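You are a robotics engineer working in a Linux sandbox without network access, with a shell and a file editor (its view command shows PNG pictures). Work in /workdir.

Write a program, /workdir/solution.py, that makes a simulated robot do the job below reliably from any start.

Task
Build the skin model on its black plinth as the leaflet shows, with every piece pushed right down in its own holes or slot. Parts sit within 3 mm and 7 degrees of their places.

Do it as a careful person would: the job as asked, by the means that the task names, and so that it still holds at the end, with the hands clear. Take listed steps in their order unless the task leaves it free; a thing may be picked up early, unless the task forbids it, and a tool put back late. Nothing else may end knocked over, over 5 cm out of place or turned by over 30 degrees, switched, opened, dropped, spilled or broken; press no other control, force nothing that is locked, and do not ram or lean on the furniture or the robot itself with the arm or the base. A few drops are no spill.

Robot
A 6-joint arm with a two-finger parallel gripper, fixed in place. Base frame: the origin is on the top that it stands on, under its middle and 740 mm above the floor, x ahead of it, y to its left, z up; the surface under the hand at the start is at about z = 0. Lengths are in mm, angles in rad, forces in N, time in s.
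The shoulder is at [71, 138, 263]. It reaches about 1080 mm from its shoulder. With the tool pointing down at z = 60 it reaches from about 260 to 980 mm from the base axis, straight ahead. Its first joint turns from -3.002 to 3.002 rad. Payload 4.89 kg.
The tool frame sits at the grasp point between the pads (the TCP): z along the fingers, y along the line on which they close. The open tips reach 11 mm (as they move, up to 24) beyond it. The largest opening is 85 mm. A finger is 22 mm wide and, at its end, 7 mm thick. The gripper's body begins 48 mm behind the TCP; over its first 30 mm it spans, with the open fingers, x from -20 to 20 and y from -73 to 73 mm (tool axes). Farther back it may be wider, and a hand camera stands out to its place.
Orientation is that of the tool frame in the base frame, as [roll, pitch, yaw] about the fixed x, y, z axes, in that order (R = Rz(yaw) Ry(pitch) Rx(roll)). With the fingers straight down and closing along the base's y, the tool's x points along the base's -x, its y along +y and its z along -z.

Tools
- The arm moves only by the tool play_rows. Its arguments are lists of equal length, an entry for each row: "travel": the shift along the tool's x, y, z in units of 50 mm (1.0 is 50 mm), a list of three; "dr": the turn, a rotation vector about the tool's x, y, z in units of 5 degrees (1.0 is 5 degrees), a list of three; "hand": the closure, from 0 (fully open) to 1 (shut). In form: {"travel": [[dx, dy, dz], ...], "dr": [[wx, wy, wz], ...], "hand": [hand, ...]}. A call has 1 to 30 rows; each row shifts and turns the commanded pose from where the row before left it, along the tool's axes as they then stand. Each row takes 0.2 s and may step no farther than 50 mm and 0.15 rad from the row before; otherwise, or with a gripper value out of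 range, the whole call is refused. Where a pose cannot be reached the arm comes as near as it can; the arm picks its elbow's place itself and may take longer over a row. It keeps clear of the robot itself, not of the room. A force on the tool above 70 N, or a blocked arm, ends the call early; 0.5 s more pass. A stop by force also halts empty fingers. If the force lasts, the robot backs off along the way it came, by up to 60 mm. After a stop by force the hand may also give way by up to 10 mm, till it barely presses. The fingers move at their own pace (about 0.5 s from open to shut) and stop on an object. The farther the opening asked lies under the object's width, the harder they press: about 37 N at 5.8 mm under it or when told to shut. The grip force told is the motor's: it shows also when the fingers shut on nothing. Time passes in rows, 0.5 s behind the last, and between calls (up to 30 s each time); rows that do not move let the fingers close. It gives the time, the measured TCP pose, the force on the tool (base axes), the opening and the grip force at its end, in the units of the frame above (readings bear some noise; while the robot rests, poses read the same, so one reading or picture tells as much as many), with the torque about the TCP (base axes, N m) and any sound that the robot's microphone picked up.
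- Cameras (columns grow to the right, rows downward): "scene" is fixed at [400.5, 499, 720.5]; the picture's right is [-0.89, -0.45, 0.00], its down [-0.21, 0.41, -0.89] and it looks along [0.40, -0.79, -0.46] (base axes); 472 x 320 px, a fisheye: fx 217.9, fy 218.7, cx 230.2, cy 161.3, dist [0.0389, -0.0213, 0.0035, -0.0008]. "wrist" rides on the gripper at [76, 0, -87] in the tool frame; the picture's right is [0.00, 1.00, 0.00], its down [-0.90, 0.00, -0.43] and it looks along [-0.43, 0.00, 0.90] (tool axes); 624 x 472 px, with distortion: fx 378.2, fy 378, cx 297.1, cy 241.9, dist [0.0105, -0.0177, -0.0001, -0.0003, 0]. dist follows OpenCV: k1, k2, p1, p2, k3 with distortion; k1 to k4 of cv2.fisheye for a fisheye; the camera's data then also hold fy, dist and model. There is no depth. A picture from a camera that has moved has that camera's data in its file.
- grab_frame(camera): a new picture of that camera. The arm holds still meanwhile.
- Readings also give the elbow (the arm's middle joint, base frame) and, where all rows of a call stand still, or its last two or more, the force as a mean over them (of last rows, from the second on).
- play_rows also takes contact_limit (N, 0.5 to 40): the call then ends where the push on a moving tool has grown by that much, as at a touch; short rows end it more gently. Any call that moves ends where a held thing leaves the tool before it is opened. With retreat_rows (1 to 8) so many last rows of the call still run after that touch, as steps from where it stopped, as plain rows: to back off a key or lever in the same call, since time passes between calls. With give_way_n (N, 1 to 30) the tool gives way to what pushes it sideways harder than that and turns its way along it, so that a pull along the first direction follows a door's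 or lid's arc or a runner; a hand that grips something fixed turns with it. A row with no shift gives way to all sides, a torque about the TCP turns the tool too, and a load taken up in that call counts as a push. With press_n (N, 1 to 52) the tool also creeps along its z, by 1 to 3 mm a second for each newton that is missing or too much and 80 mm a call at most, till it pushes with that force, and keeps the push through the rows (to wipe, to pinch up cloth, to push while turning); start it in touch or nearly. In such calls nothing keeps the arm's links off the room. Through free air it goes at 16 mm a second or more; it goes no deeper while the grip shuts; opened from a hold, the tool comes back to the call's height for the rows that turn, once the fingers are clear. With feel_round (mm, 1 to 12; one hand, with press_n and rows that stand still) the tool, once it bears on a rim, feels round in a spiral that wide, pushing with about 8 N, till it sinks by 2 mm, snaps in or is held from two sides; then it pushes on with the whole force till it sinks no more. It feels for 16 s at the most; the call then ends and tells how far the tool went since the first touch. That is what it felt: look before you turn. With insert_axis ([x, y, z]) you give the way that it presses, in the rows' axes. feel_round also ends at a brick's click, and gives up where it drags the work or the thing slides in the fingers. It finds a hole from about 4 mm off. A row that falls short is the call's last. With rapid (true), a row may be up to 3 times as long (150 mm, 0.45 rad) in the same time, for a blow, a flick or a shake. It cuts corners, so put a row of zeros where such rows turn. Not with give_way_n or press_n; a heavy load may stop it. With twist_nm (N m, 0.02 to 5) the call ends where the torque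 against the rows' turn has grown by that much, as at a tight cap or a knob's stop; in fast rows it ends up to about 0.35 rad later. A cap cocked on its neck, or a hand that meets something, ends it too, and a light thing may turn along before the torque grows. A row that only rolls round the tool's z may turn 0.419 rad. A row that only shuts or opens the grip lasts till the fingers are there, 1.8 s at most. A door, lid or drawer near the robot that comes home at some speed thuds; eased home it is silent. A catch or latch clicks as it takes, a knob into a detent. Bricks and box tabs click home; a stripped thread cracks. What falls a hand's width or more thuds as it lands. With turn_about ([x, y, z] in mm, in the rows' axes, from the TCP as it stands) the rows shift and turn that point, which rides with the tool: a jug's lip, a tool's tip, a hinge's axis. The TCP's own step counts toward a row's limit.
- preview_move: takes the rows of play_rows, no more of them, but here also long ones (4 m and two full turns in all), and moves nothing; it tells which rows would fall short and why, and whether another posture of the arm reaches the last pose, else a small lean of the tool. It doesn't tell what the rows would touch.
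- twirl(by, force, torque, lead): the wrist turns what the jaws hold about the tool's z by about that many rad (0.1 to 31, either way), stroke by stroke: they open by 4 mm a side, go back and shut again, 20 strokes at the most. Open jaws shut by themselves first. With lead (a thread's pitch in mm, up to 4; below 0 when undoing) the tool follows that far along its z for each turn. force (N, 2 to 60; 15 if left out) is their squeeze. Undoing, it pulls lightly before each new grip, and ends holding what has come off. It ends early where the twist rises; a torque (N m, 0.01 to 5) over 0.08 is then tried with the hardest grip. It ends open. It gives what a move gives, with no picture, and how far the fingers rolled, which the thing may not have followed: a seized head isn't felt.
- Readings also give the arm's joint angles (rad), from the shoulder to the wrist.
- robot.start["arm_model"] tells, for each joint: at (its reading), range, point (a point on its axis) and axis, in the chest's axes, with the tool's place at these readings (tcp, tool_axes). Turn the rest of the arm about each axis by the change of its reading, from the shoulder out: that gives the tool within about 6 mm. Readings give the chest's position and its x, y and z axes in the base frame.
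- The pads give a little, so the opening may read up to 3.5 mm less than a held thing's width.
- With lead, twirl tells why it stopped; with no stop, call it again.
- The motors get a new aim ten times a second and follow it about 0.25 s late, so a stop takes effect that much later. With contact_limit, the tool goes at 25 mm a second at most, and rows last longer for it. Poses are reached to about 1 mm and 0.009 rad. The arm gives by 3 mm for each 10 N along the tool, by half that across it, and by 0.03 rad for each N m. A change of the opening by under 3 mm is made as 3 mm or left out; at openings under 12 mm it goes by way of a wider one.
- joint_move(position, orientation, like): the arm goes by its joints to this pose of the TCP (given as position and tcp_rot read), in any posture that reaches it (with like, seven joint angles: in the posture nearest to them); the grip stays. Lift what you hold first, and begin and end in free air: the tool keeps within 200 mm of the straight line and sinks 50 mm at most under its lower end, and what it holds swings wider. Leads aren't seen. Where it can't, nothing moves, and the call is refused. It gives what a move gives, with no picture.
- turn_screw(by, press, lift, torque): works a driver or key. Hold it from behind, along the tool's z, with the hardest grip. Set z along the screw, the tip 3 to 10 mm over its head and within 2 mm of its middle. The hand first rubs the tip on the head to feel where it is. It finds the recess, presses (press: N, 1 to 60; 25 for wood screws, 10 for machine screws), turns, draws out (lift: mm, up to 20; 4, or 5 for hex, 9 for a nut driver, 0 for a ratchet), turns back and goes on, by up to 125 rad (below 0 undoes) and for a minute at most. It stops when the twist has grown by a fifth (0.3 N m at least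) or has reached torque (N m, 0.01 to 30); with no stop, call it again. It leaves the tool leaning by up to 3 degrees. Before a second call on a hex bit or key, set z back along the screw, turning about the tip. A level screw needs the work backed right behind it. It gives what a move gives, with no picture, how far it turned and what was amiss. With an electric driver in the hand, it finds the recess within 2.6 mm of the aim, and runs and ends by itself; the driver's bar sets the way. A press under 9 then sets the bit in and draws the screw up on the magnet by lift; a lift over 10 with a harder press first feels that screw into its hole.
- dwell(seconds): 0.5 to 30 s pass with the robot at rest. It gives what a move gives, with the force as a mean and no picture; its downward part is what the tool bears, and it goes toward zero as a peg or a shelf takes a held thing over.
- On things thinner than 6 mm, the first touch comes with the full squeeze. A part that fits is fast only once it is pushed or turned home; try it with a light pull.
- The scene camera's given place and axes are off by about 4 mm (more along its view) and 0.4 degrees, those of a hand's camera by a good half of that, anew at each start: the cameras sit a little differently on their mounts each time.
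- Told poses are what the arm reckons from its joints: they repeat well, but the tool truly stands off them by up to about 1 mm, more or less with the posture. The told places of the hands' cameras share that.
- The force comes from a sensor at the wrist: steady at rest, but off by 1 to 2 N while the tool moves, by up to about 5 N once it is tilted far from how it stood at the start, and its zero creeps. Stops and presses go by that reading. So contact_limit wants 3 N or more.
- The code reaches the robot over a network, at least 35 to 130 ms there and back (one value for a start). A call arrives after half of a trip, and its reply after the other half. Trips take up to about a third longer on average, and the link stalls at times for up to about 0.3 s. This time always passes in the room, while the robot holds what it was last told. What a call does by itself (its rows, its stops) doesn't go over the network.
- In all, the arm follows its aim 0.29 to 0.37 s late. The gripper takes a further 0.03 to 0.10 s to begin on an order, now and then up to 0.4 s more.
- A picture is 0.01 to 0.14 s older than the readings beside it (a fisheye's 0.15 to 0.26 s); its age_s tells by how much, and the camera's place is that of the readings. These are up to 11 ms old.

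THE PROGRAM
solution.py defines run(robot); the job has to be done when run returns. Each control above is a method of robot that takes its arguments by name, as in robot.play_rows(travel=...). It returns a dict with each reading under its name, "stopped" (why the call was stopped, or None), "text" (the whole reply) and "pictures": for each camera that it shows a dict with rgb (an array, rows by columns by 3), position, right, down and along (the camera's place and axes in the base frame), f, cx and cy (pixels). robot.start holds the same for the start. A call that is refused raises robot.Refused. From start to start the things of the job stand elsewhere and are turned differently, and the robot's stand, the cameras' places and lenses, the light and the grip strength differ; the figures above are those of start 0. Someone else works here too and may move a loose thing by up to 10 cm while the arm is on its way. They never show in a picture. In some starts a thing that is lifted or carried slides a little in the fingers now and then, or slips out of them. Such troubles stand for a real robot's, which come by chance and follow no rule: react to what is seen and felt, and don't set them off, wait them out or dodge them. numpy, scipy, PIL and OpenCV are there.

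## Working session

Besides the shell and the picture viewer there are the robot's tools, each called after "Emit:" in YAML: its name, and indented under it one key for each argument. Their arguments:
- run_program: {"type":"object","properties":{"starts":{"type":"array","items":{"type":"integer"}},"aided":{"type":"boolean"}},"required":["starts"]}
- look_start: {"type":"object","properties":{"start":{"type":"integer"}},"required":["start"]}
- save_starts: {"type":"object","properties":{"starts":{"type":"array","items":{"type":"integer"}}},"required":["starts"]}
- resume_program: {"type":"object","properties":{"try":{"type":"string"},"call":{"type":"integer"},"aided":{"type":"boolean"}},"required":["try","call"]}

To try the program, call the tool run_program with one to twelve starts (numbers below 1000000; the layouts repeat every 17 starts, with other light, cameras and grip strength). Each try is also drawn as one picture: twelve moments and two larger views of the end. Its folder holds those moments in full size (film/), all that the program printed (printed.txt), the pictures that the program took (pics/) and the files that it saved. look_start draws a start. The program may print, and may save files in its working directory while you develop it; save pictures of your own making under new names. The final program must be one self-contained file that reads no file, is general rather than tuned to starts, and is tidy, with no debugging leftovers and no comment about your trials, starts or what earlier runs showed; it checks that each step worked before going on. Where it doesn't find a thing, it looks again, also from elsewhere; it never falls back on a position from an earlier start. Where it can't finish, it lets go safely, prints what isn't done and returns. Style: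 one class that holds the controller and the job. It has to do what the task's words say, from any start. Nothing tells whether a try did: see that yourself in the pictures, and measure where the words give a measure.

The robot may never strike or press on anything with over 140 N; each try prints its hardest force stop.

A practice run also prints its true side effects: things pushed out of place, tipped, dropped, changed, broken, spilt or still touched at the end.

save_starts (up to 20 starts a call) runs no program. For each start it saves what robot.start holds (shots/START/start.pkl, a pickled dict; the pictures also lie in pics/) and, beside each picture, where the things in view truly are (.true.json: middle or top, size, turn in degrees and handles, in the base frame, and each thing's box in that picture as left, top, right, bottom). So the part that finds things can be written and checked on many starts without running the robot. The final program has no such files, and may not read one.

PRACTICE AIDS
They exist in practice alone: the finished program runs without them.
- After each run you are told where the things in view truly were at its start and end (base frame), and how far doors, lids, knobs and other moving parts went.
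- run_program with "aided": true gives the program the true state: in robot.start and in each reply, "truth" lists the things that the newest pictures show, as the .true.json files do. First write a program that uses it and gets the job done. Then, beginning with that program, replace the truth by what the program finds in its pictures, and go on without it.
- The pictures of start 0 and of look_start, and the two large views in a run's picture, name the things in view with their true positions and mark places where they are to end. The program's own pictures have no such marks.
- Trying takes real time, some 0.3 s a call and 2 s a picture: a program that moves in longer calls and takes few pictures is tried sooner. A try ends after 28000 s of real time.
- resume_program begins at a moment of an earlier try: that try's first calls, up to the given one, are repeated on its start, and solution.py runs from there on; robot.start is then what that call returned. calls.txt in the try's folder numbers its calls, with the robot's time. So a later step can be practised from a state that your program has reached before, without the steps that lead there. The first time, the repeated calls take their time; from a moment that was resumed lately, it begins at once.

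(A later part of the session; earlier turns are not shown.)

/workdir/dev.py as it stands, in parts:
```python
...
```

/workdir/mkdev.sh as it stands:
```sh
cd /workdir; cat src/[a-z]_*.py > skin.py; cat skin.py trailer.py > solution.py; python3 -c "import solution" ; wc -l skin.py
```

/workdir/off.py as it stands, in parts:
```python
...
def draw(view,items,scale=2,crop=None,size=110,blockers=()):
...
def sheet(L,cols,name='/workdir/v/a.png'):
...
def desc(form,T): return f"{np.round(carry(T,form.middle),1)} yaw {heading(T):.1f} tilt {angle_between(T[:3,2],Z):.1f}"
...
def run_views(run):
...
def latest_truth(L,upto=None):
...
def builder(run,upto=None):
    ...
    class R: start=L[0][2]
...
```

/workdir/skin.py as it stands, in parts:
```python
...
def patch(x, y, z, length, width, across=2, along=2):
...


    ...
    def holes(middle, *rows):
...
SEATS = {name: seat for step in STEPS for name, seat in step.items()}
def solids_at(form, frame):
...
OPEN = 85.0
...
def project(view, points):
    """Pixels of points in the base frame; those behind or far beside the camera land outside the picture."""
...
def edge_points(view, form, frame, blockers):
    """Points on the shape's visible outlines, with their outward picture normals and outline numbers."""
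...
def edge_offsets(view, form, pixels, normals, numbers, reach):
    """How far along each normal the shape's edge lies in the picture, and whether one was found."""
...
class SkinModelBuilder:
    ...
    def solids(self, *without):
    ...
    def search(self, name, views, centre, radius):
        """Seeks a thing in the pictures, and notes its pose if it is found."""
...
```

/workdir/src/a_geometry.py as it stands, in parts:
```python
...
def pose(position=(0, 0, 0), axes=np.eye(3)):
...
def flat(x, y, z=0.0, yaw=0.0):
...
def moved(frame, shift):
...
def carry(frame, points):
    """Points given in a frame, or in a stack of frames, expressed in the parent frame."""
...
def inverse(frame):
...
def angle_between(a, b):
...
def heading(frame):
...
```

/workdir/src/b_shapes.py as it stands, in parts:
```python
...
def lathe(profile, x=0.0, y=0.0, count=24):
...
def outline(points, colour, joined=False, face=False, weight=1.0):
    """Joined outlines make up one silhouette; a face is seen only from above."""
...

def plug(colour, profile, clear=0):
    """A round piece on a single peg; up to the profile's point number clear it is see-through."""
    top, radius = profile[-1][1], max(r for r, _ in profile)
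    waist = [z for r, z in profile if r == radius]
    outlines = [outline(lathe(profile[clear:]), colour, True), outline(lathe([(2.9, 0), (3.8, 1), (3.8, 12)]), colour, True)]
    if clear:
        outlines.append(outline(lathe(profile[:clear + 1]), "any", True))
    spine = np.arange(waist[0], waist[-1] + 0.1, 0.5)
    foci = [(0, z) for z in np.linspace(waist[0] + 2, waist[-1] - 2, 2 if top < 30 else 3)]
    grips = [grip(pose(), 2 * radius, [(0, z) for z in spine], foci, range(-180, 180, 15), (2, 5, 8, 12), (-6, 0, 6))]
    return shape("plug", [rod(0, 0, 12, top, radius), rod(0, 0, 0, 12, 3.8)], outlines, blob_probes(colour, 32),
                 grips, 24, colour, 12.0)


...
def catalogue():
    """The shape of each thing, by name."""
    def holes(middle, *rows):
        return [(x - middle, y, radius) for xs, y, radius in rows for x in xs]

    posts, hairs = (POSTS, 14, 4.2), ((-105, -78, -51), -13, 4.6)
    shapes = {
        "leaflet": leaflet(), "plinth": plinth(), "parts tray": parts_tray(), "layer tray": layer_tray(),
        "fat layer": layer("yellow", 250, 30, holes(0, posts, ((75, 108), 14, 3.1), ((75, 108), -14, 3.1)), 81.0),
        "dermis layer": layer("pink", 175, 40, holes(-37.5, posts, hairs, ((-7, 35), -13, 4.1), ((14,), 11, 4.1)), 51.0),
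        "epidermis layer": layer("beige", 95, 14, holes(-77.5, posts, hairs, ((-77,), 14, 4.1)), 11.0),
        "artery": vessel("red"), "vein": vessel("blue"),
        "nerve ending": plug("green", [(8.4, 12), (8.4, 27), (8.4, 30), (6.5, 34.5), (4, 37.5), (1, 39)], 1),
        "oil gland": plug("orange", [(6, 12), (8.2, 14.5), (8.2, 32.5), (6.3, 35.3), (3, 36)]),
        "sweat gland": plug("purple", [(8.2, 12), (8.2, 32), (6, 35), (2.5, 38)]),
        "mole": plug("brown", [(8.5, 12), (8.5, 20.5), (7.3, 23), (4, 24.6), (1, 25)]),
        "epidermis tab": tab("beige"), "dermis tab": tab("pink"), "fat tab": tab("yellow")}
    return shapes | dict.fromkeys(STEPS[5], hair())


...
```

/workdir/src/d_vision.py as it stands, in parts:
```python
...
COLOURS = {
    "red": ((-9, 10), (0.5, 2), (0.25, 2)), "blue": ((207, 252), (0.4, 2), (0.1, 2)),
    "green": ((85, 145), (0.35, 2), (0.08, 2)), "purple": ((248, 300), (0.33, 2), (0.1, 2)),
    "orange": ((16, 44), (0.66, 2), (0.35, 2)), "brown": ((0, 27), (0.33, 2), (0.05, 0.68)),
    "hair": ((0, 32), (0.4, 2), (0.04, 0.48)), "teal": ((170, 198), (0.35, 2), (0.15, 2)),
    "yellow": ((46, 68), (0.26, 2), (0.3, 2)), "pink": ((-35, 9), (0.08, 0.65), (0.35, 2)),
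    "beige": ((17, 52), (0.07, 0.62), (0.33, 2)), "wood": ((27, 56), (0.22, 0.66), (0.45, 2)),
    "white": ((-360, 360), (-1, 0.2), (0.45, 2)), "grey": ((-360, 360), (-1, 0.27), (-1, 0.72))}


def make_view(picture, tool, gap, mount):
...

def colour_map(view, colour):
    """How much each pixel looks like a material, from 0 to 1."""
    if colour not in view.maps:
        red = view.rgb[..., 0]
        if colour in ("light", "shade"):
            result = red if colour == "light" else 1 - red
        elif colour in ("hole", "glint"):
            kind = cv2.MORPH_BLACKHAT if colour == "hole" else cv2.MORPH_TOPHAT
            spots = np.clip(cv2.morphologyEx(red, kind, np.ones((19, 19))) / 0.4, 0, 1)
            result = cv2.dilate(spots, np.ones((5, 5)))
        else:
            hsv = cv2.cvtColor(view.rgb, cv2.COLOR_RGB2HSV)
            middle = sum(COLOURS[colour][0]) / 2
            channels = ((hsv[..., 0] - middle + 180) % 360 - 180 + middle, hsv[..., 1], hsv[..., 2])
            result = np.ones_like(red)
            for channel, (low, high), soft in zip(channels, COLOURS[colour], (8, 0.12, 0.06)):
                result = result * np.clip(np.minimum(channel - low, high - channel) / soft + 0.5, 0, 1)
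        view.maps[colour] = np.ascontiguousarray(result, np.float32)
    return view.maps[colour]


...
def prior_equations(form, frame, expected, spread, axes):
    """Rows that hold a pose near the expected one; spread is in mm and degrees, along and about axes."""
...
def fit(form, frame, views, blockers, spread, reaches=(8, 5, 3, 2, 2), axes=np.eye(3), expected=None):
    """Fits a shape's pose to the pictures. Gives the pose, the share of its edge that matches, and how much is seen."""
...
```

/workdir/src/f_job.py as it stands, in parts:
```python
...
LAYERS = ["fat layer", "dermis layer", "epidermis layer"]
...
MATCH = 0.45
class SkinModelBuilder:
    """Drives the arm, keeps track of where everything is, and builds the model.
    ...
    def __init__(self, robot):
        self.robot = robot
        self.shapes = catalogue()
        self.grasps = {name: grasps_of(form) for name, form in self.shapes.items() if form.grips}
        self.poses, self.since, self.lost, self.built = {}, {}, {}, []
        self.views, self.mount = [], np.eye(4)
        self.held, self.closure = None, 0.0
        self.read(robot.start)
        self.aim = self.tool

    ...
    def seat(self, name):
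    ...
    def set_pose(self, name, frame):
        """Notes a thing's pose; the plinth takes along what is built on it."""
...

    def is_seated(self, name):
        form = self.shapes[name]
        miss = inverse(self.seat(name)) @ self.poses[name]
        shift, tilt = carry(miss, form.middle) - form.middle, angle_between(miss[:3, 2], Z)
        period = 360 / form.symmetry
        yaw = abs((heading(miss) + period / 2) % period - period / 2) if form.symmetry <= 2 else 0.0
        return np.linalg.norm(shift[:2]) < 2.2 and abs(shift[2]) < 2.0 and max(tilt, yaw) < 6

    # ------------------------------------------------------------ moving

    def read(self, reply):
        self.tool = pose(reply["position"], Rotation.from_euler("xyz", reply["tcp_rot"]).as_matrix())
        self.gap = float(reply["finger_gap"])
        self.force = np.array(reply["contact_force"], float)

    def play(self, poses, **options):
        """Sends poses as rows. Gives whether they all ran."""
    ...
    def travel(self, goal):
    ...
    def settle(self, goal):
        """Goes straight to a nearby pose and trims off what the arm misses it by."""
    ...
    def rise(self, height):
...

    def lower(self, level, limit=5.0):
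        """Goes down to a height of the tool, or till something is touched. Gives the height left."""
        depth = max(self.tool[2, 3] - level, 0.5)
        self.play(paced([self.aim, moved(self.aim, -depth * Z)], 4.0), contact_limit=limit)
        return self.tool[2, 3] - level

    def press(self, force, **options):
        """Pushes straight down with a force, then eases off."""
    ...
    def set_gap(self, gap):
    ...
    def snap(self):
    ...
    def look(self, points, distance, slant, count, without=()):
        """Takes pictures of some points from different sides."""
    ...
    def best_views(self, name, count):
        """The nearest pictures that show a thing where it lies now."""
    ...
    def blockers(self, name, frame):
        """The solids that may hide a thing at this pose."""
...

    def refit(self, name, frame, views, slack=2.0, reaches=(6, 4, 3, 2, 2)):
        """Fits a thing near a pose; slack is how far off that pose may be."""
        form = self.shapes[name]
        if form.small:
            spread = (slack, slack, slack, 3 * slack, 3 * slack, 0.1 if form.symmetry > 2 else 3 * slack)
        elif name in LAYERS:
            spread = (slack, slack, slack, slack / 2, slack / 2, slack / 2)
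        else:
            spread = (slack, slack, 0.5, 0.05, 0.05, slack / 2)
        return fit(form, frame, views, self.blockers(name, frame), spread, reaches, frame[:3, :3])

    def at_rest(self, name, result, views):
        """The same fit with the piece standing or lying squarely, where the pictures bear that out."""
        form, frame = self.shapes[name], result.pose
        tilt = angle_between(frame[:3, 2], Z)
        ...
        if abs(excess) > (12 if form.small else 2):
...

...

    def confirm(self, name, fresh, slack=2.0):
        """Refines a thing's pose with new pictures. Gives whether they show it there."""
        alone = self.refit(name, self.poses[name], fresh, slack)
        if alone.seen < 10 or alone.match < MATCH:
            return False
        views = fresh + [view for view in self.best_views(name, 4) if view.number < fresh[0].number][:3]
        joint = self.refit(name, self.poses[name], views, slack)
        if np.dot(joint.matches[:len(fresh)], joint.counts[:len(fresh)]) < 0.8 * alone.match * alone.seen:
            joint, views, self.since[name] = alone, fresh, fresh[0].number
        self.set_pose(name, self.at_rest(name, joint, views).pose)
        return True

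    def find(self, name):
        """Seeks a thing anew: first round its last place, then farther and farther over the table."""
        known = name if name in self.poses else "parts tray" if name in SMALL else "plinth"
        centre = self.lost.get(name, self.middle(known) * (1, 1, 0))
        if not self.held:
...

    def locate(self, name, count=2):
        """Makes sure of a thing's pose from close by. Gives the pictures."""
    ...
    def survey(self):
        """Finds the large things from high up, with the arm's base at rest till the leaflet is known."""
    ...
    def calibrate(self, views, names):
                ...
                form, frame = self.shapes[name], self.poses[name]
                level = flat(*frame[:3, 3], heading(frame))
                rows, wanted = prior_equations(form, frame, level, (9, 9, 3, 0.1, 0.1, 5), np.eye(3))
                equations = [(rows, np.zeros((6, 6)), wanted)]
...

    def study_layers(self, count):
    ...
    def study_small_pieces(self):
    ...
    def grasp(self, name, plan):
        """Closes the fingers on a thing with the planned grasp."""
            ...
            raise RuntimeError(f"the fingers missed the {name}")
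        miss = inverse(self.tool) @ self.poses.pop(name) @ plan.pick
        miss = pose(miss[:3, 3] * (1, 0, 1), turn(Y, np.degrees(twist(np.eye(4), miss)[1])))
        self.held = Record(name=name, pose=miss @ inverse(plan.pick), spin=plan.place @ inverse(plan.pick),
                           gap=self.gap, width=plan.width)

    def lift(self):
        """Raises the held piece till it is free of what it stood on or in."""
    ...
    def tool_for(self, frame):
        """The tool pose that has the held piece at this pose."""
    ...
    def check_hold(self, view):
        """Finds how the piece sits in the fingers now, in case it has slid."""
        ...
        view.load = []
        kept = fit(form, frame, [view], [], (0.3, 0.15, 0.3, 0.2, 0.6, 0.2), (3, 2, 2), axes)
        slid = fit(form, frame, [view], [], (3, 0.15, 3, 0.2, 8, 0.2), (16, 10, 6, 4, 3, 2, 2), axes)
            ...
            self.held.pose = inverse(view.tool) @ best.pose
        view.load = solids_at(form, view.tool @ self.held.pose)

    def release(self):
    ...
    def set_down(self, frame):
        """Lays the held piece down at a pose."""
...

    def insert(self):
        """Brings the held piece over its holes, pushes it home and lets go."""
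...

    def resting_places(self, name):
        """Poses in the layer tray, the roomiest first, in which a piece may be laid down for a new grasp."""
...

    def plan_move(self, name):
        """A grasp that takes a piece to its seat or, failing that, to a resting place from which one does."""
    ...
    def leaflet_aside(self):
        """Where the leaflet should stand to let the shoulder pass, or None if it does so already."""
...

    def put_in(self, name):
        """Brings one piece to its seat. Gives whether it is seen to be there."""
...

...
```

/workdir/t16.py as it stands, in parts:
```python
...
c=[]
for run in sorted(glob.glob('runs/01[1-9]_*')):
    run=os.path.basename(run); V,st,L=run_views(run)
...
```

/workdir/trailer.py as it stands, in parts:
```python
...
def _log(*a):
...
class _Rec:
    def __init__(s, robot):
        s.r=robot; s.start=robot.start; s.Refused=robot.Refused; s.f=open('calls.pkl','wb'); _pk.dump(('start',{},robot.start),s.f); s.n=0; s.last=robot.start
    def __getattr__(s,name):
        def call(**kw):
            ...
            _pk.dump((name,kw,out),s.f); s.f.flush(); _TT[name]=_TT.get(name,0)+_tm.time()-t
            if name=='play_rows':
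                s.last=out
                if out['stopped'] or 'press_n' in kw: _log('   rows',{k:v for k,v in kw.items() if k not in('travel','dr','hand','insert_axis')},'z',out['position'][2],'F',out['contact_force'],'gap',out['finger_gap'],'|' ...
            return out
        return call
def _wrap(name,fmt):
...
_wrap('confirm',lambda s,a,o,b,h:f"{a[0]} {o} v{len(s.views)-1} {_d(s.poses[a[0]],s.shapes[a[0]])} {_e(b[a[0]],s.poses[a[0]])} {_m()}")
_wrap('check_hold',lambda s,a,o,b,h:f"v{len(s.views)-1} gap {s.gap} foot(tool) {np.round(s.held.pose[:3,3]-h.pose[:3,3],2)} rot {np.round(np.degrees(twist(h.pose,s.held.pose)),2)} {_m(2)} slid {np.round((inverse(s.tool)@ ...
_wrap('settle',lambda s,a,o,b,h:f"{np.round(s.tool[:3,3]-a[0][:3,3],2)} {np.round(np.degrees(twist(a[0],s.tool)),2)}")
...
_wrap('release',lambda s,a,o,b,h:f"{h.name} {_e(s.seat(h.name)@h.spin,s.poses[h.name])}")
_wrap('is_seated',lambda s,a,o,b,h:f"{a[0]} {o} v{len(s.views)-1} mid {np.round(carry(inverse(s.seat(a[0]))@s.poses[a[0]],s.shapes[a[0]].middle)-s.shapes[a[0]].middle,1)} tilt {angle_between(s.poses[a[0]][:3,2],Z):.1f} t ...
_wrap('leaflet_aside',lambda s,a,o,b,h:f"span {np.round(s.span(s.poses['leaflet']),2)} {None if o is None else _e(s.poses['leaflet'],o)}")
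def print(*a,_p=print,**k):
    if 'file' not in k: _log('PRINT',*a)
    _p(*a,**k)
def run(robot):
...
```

View /workdir/v/a.png

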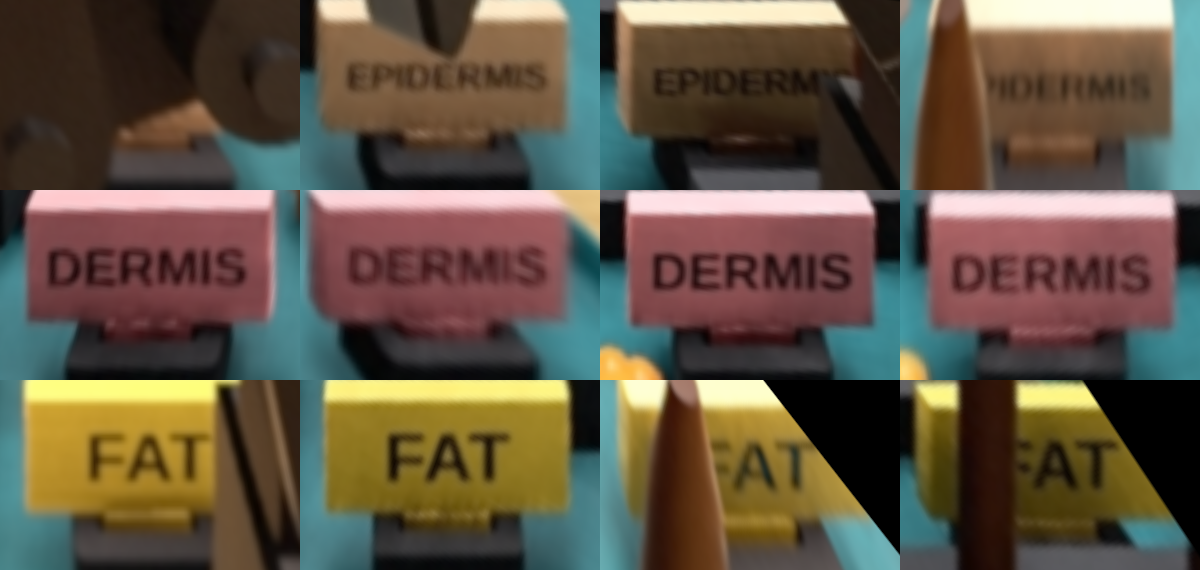

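```bash
cd /workdir && python3 - <<'E'
s=open('src/d_vision.py').read()
s=s.replace('''    "white": ((-360, 360), (-1, 0.2), (0.45, 2)), "grey": ((-360, 360), (-1, 0.27), (-1, 0.72))}
''','''    "white": ((-360, 360), (-1, 0.2), (0.45, 2)), "grey": ((-360, 360), (-1, 0.27), (-1, 0.72))}
GLARING = {"beige": ((25, 72), (0, 0.22), (0.88, 2)), "pink": ((-75, 12), (0, 0.2), (0.88, 2))}
''')
s=s.replace(''', "wood": ((27, 56), (0.22, 0.66), (0.45, 2)),
''',''',
''')
s=s.replace('''def colour_map(view, colour):''','''def membership(hsv, ranges):
    middle = sum(ranges[0]) / 2
    channels = ((hsv[..., 0] - middle + 180) % 360 - 180 + middle, hsv[..., 1], hsv[..., 2])
    return np.prod([np.clip(np.minimum(channel - low, high - channel) / soft + 0.5, 0, 1)
                    for channel, (low, high), soft in zip(channels, ranges, (8, 0.12, 0.06))], 0)


def colour_map(view, colour):''')
a=s.index('            middle = sum(COLOURS[colour][0]) / 2'); b=s.index('        view.maps[colour] = np.ascont')
s=s[:a]+'''            result = np.max([membership(hsv, table[colour]) for table in (COLOURS, GLARING) if colour in table], 0)
'''+s[b:]
open('src/d_vision.py','w').write(s)

s=open('src/f_job.py').read()
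def sub(start,end,new):
    global s
    a=s.index(start); b=s.index(end,a) if end else len(s); s=s[:a]+new+s[b:]
sub('    def is_seated(self','    # ------------------------------------------------------------ moving','''    def height_over_seat(self, name):
        """How far a piece stands proud of its seat; infinite if it is not in line with its holes."""
        form = self.shapes[name]
        miss = inverse(self.seat(name)) @ self.poses[name]
        shift, tilt = carry(miss, form.middle) - form.middle, angle_between(miss[:3, 2], Z)
        period = 360 / form.symmetry
        yaw = abs((heading(miss) + period / 2) % period - period / 2) if form.symmetry <= 2 else 0.0
        return shift[2] if np.linalg.norm(shift[:2]) < 3 and shift[2] > -5 and max(tilt, yaw) < 10 else np.inf

''')
sub('    def refit(self','    def at_rest','''    def refit(self, name, frame, views, slack=2.0, reaches=(6, 4, 3, 2, 2)):
        """Fits a thing near a pose; slack is how far off that pose may be."""
        form, expected = self.shapes[name], frame
        if form.small:
            spread = (slack, slack, slack, 3 * slack, 3 * slack, 0.1 if form.symmetry > 2 else 3 * slack)
        elif name in LAYERS and name not in self.built:
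            spread = (slack, slack, slack, slack / 2, slack / 2, slack / 2)
        else:
            spread = (slack, slack, 0.4, 0.05, 0.05, slack / 3)
            expected = flat(*frame[:2, 3], self.seat(name)[2, 3] if name in LAYERS else 0.0, heading(frame))
        return fit(form, frame, views, self.blockers(name, frame), spread, reaches, frame[:3, :3], expected)

''')
sub('    def confirm(self','    def find(self','''    def confirm(self, name, fresh, slack=2.0):
        """Refines a thing's pose with new pictures. Gives whether they show it there."""
        result, views = self.refit(name, self.poses[name], fresh, slack), fresh
        if result.seen < 10 or result.match < MATCH:
            return False
        if name != "plinth" and name not in self.built:
            both = fresh + [view for view in self.best_views(name, 4) if view.number < fresh[0].number][:3]
            joint = self.refit(name, self.poses[name], both, slack)
            if np.dot(joint.matches[:len(fresh)], joint.counts[:len(fresh)]) > 0.8 * result.match * result.seen:
                result, views = joint, both
            else:
                self.since[name] = fresh[0].number
        self.set_pose(name, self.at_rest(name, result, views).pose)
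        return True

''')
s=s.replace('''        miss = inverse(self.tool) @ self.poses.pop(name) @ plan.pick
''','''        source = self.poses.pop(name)
        miss = inverse(self.tool) @ source @ plan.pick
''')
s=s.replace('''gap=self.gap, width=plan.width)''','''gap=self.gap, width=plan.width, source=source @ plan.pick @ inverse(plan.place))''')
sub('        kept = fit(form','        view.load = solids_at(form','''        kept = fit(form, frame, [view], [], (0.5, 0.3, 0.4, 0.2, 0.4, 0.2), (5, 3, 2, 2), axes)
        slid = fit(form, frame, [view], [], (3, 0.3, 3, 0.2, 8, 0.2), (16, 10, 6, 4, 3, 2, 2), axes)
        best = slid if slid.match > max(kept.match + 0.25, 0.7) else kept
        if best.match > MATCH:
            self.held.pose = inverse(view.tool) @ best.pose
''')
sub('    def insert(self','    def resting_places','''    def line_up(self):
        """Hovers over the held piece's seat and sees where both are now. Gives the tool's pose at the seat."""
        name = self.held.name
        for again in (False, True):
            self.travel(moved(self.tool_for(self.seat(name)), (self.shapes[name].entry + 14) * Z))
            view = self.snap()
            self.check_hold(view)
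            if self.confirm(SEATS[name][0], [view]) or again:
                return self.tool_for(self.seat(name))
            self.locate("plinth")

    def insert(self):
        """Brings the held piece into its holes, pushes it home and lets go."""
        name = self.held.name
        entry = self.shapes[name].entry
        for _ in range(3):
            goal = self.line_up()
            self.settle(moved(goal, (entry + 5) * Z))
            touched = self.lower(goal[2, 3] - 2, 14.0 if name in LAYERS else 6.0) - 2
            if touched > 4:
                self.press(12, feel_round=4)
            left = self.tool[2, 3] - goal[2, 3]
            if left < max(entry / 2, touched - 0.6 * entry):
                self.press(20)
                self.release()
                if name in LAYERS:
                    self.set_pose("plinth", level(self.poses[name] @ pose(-np.array(SEATS[name][1]))))
                return
            self.rise(entry + 14 - left)
        raise RuntimeError(f"the {name} does not go into its place")

''')
sub('    def put_in(self',None,'''    def attempt(self, step, *arguments):
        """Does a step. Gives whether it went through; a piece still in the hand afterwards is put back."""
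        try:
            step(*arguments)
            return True
        except (RuntimeError, self.robot.Refused) as trouble:
            print(f"Trouble: {trouble}.")
        if self.held and step != self.set_down:
            self.attempt(self.set_down, self.held.source)
        return False

    def advance(self, name):
        """Looks at a piece. Notes it as built if it is in its seat, and otherwise brings it nearer to that."""
        views = self.locate(name)
        if np.linalg.norm(self.poses[name][:3, 3] - self.seat(name)[:3, 3]) < 20:
            if not self.confirm(SEATS[name][0], views):
                self.locate("plinth")
        height = self.height_over_seat(name)
        if height < 2.5:
            self.built.append(name)
            return
        plan, rest = self.plan_move(name)
        self.grasp(name, plan)
        if height < self.shapes[name].entry - 4:
            self.press(40)
            self.release()
            return
        self.lift()
        if rest is None:
            self.insert()
        else:
            self.set_down(rest)

    def inspect(self):
        """Looks the model over; a piece that is not seen in its seat no longer counts as built."""
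        views = self.look(carry(self.poses["plinth"], patch(0, 0, 70, 240, 90, 2, 4)), 300, 35, 3, ["plinth"] + self.built)
        self.confirm("plinth", views, 4.0)
        self.built = [name for name in self.built if self.confirm(name, views) and self.height_over_seat(name) < 2.5]

    def assemble(self):
        for _ in range(2):
            for name in SEATS:
                for _ in range(8):
                    if name not in self.built and not self.held:
                        self.attempt(self.advance, name)
                if name not in self.built:
                    raise RuntimeError(f"the {name} could not be put in")
            self.inspect()

    def work(self):
        self.survey()
        self.study_layers(4)
        self.study_small_pieces()
        aside = self.leaflet_aside()
        if aside is not None:
            self.leaflet_home = self.poses["leaflet"]
            any(self.attempt(self.slide_leaflet, aside) for _ in range(3))
        self.study_layers(3)
        self.locate("plinth")
        self.assemble()

    def build(self):
        """Does the whole job, leaves the table in order and tells what is not done."""
        self.attempt(self.work)
        if self.held:
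            self.attempt(self.lower, 0.0, 3.5)
            self.attempt(self.release)
        if self.leaflet_home is not None:
            any(self.attempt(self.slide_leaflet, self.leaflet_home) for _ in range(3))
        self.attempt(self.park)
        missing = [name for name in SEATS if name not in self.built]
        print(f"Not done: {', '.join(missing)}." if missing else "The skin model is built.")

    def park(self):
        self.set_gap(OPEN)
        self.look(self.middle("plinth")[None], 400, 25, 1, ["plinth"] + self.built)


def run(robot):
    SkinModelBuilder(robot).build()
''')
s=s.replace("        self.held, self.closure = None, 0.0\n","        self.held, self.closure, self.leaflet_home = None, 0.0, None\n")
s=s.replace("level = flat(*frame[:3, 3], heading(frame))\n                rows, wanted = prior_equations(form, frame, level,","rows, wanted = prior_equations(form, frame, level(frame),")
s=s.replace('def lower(self, level, limit','def lower(self, height, limit').replace("depth = max(self.tool[2, 3] - level, 0.5)","depth = max(self.tool[2, 3] - height, 0.5)").replace("return self.tool[2, 3] - level","return self.tool[2, 3] - height")
s=s.replace('''                    self.set_pose("plinth", level(self.poses[name] @ pose(-np.array(SEATS[name][1]))))
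''','''                    dragged = level(self.poses[name] @ pose(-np.array(SEATS[name][1])))
                    self.set_pose("plinth", moved(dragged, (self.poses["plinth"] - dragged)[2, 3] * Z))
''')
open('src/f_job.py','w').write(s)
s=open('src/a_geometry.py').read()
s=s.rstrip('\n')+'''


def level(frame):
    return flat(*frame[:3, 3], heading(frame))


'''
open('src/a_geometry.py','w').write(s)
s=open('trailer.py').read()
a=s.index("_wrap('is_seated'"); b=s.index("_wrap('leaflet_aside'")
s=s[:a]+'''def _tr(name,near):
    ts=[t for t in (_R[0].truth or []) if name.split()[-1] in t['name'] and (name.split()[-1] in('hair','ending','mole','vein','artery') or name.split()[0]==[w for w in t['name'].split() if w!='model'][0])]
    return min(ts,key=lambda t:np.linalg.norm(t['centre']-near)) if ts else None
def _te(name,form,T):
    m=carry(T,form.middle); t=_tr(name,m)
    return '' if t is None else f"ERR {np.round(m-t['centre'],1)} tilt {angle_between(T[:3,2],Z):.0f}/{t['tilt']}"
_wrap('height_over_seat',lambda s,a,o,b,h:f"{a[0]} {o:.1f} v{len(s.views)-1} mid {np.round(carry(inverse(s.seat(a[0]))@s.poses[a[0]],s.shapes[a[0]].middle)-s.shapes[a[0]].middle,1)} {_te(a[0],s.shapes[a[0]],s.poses[a[0]])} t={_R[0].last['time_s']} real {_tm.time()-_T0:.0f}")
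'''+s[b:]
s=s.replace("""_wrap('check_hold',lambda s,a,o,b,h:f"v{len(s.views)-1} gap {s.gap} ""","""_wrap('check_hold',lambda s,a,o,b,h:f"{h.name} {_te(h.name,s.shapes[h.name],s.tool@h.pose)} -> {_te(h.name,s.shapes[h.name],s.tool@s.held.pose)} v{len(s.views)-1} gap {s.gap} """)
s=s.replace("s.n=0; s.last=robot.start","s.n=0; s.last=robot.start; s.truth=None").replace("            if name=='play_rows':","            if name=='grab_frame': s.truth=out.get('truth')\n            if name=='play_rows':")
s=s.replace("""'|',out['stopped'],'|',out['text'][:out['text'].find('time_s')][:300].replace('\\n',' ') if 'press_n' in kw else '')""","""'|',(out['stopped'] or '')[11:50],np.round(np.array(out['position'])-prev['position'],1))""").replace("                s.last=out\n","                prev=s.last; s.last=out\n")
s=s.replace("    if 'file' not in k: _log('PRINT',*a)\n    _p(*a,**k)","    if 'file' not in k: _log('PRINT',*a)\n    if 'file' in k or 'Trouble' not in a[0]: _p(*a,**k)")
open('trailer.py','w').write(s)
E
sh mkdev.sh; python3 t11.py runs/011_start1 runs/011_start5 runs/011_start2 & python3 t11.py runs/011_start4 runs/011_start6 runs/011_start8; wait
```

```text
1449 skin.py
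011_start1 13 
011_start4 15 
011_start5 15 vein [-1.3  1.2 -1.4] tilt 10/0 dyaw 0; nerve ending [-0.9 -0.4  2.9] tilt 0/0 dyaw -90
011_start6 14 mole [-4.2  2.5  0.1] tilt 22/35 dyaw -154
011_start2 12 
011_start8 14 nerve ending [ 1.  -0.2  5.3] tilt 180/0 dyaw 2
```

```bash
cd /workdir && cat > t20.py <<'E'
from off import *
import sys
out=[]
for run,n in (('011_start8','nerve ending'),('011_start5','nerve ending'),('011_start6','mole')):
    b,L=builder(run); T=latest_truth(L)
    for k,v in enumerate(b.views): v.number=k
    b.search(n,b.views[-4:],b.middle('parts tray'),300); print(T[n]['centre'],T[n]['tilt'],desc(b.shapes[n],b.poses[n]))
    for v in b.views[-4:]: out.append(draw(v,[(b.shapes[n],b.poses[n])],scale=5,crop=T[n]['centre'],size=56,blockers=b.solids(n)))
sheet(out,4)
E
rm -f v/a.png; python3 t20.py
```

```text
[674.0, 337.0, 24.0] 0 [675.  336.8  29.3] yaw 60.1 tilt 180.0
[435.0, -59.0, 26.0] 0 [434.1 -59.4  28.9] yaw -0.0 tilt 0.0
[691.0, 133.0, 16.0] 35 [687.1 135.3  15.4] yaw 1.0 tilt 18.9
```

View /workdir/v/a.png

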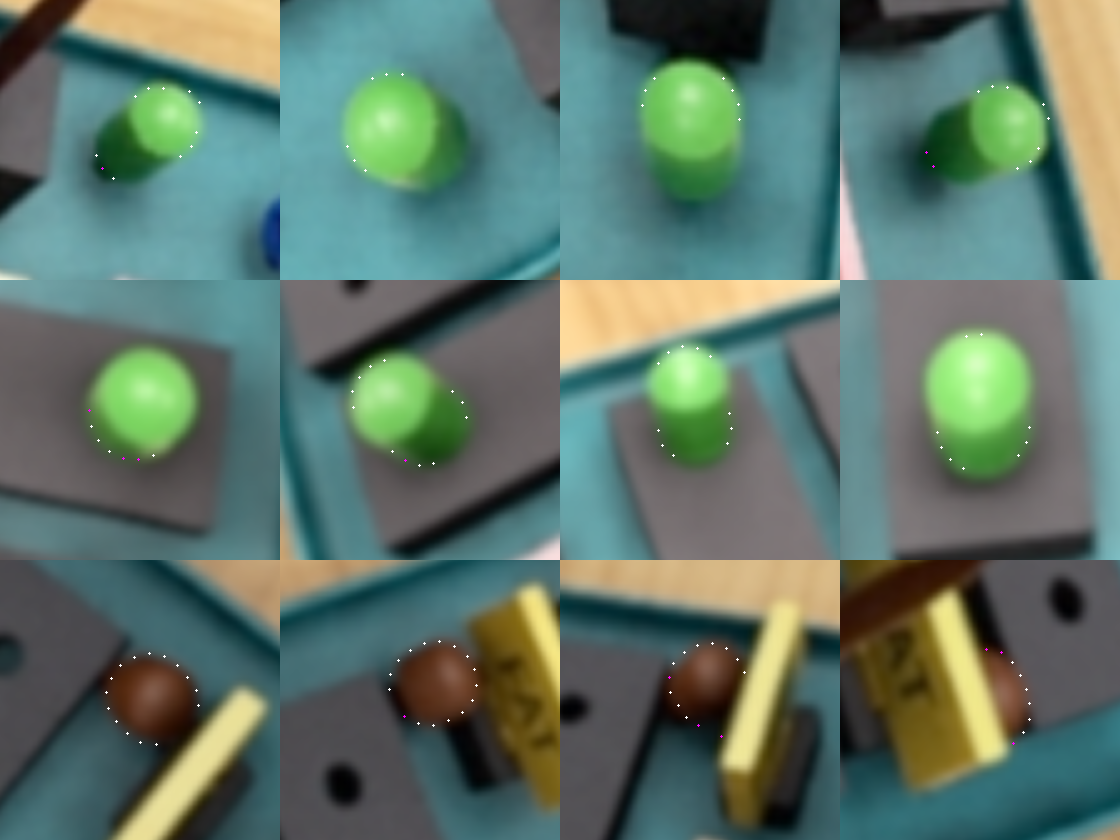

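```bash
cd /workdir && python3 - <<'E'
s=open('src/b_shapes.py').read()
s=s.replace('''def plug(colour, profile, clear=0):
    """A round piece on a single peg; up to the profile's point number clear it is see-through."""''','''def plug(colour, profile):
    """A round piece on a single peg."""''').replace('''    if clear:
        outlines.append(outline(lathe(profile[:clear + 1]), "any", True))
''','').replace('lathe(profile[clear:])','lathe(profile)').replace('[(8.4, 12), (8.4, 27), (8.4, 30), (6.5, 34.5), (4, 37.5), (1, 39)], 1)','[(8.4, 12), (8.4, 30), (6.5, 34.5), (4, 37.5), (1, 39)])')
open('src/b_shapes.py','w').write(s)
E
sh mkdev.sh; cat > t21.py <<'E'
from off import *
import sys,glob,os
C=catalogue(); R={}
for run in sorted(glob.glob('runs/01[1-9]_*')):
    run=os.path.basename(run); V,st,L=run_views(run)
    for name in ('nerve ending','mole','oil gland','sweat gland'):
        F=C[name]; tn='model '+name; G={}
        for v in V[4:]:
            for t in v.truth or []:
                if t['name']==tn and t['tilt']==0:
                    p=np.array(t['centre']); d=np.linalg.norm(p-v.camera[:3,3]); u=project(v,p)
                    if 30<u[0]<590 and 30<u[1]<440 and 150<d<420: G.setdefault(tuple(p),[]).append(v)
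        for p,vs in G.items():
            foot=min((0,4,6,76,90),key=lambda z:abs(z+F.middle[2]-p[2]))
            if abs(foot+F.middle[2]-p[2])>.8 or len(vs)<3: continue
            vs=vs[:8]; r=fit(F,flat(p[0],p[1],foot-.4),vs,[],(1,1,.01,.01,.01,.01),(4,3,2,2))
            free=fit(F,r.pose,vs,[],(2,2,2,.01,.01,.01),(4,3,2,2)); R.setdefault((name,'dz'),[]).append(round(free.pose[2,3]-foot,1))
            for v in vs:
                P,n,k=edge_points(v,F,r.pose,[])
                if len(P)<5: continue
                o,ok=edge_offsets(v,F,project(v,P),n,k,4); d=(P-v.camera[:3,3])@v.camera[:3,2]
                for z,e in zip((P[:,2]-r.pose[2,3])[ok&(k==0)],(o*d/378)[ok&(k==0)]): R.setdefault((name,int(z//3*3)),[]).append(e)
for name in ('nerve ending','mole','oil gland','sweat gland'):
    print(name,np.array(R.get((name,'dz'),[])),{k[1]:(round(float(np.median(v)),2),len(v)) for k,v in sorted(((k,v) for k,v in R.items() if k[0]==name and k[1]!='dz'))})
E
python3 t21.py
```

```text
1447 skin.py
nerve ending [2.5 4.2 2.  3.5 2.8 2.9 2.5 2.7] {9: (-0.63, 82), 12: (-0.08, 167), 15: (0.06, 30), 18: (0.03, 38), 21: (-0.15, 44), 24: (-0.03, 51), 27: (0.46, 246), 30: (1.01, 166), 33: (1.47, 165), 36: (2.1, 25)}
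mole [-0.3  0.6  0.5  0.2  0.3] {9: (-0.2, 93), 12: (-0.23, 145), 15: (-0.1, 45), 18: (0.01, 208), 21: (0.36, 172)}
oil gland [1.5 0.2 1.  0.8 0.3 0.7 0.3] {12: (-0.08, 205), 15: (-0.18, 45), 18: (0.01, 55), 21: (0.13, 52), 24: (0.13, 54), 27: (0.0, 56), 30: (0.31, 309), 33: (0.71, 75)}
sweat gland [1.7 1.  1.  0.9] {9: (-0.51, 56), 12: (-0.38, 91), 15: (-0.1, 21), 18: (-0.17, 26), 21: (-0.11, 25), 24: (-0.09, 27), 27: (-0.03, 33), 30: (0.23, 184), 33: (0.99, 42), 36: (0.52, 9)}
```

```bash
cd /workdir && sed -i 's/\[(8.4, 12), (8.4, 30), (6.5, 34.5), (4, 37.5), (1, 39)\]/[(8.4, 12), (8.4, 34), (7.3, 36.6), (5, 38.4), (1, 39)]/; s/(8.2, 14.5), (8.2, 32.5), (6.3, 35.3), (3, 36)/(8.2, 14.5), (8.2, 33.3), (6.5, 35.8), (3, 36)/; s/\[(8.2, 12), (8.2, 32), (6, 35), (2.5, 38)\]/[(8.1, 12.5), (8.1, 33.2), (6, 36), (2.5, 38)]/' src/b_shapes.py && sh mkdev.sh && sed -i 's/foot-.4/foot/' t21.py && python3 t21.py && python3 t11.py runs/011_start5 runs/011_start8
```

```text
1447 skin.py
nerve ending [-0.3  1.2  0.3  0.9 -0.8  0.1 -0.8 -0.7] {9: (-0.34, 123), 12: (-0.15, 127), 15: (0.13, 29), 18: (-0.01, 32), 21: (-0.03, 42), 24: (0.0, 59), 27: (0.03, 57), 30: (0.07, 65), 33: (0.06, 393), 36: (-0.27, 208)}
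mole [-0.3  0.6  0.5  0.1  0.3] {9: (-0.16, 90), 12: (-0.16, 149), 15: (-0.08, 44), 18: (-0.06, 207), 21: (0.13, 172)}
oil gland [ 0.9 -0.6  0.5  0.1 -0.2 -0.  -0.3] {12: (-0.1, 212), 15: (-0.04, 45), 18: (0.07, 54), 21: (0.07, 50), 24: (0.18, 59), 27: (0.0, 60), 30: (0.21, 51), 33: (0.02, 341)}
sweat gland [0.8 0.3 0.4 0.4] {12: (-0.24, 134), 15: (-0.3, 25), 18: (-0.03, 25), 21: (-0.02, 29), 24: (0.07, 30), 27: (0.05, 26), 30: (-0.21, 27), 33: (0.07, 198), 36: (-0.1, 23)}
011_start5 16 vein [-1.3  1.2 -1.4] tilt 10/0 dyaw 0
011_start8 14 
```

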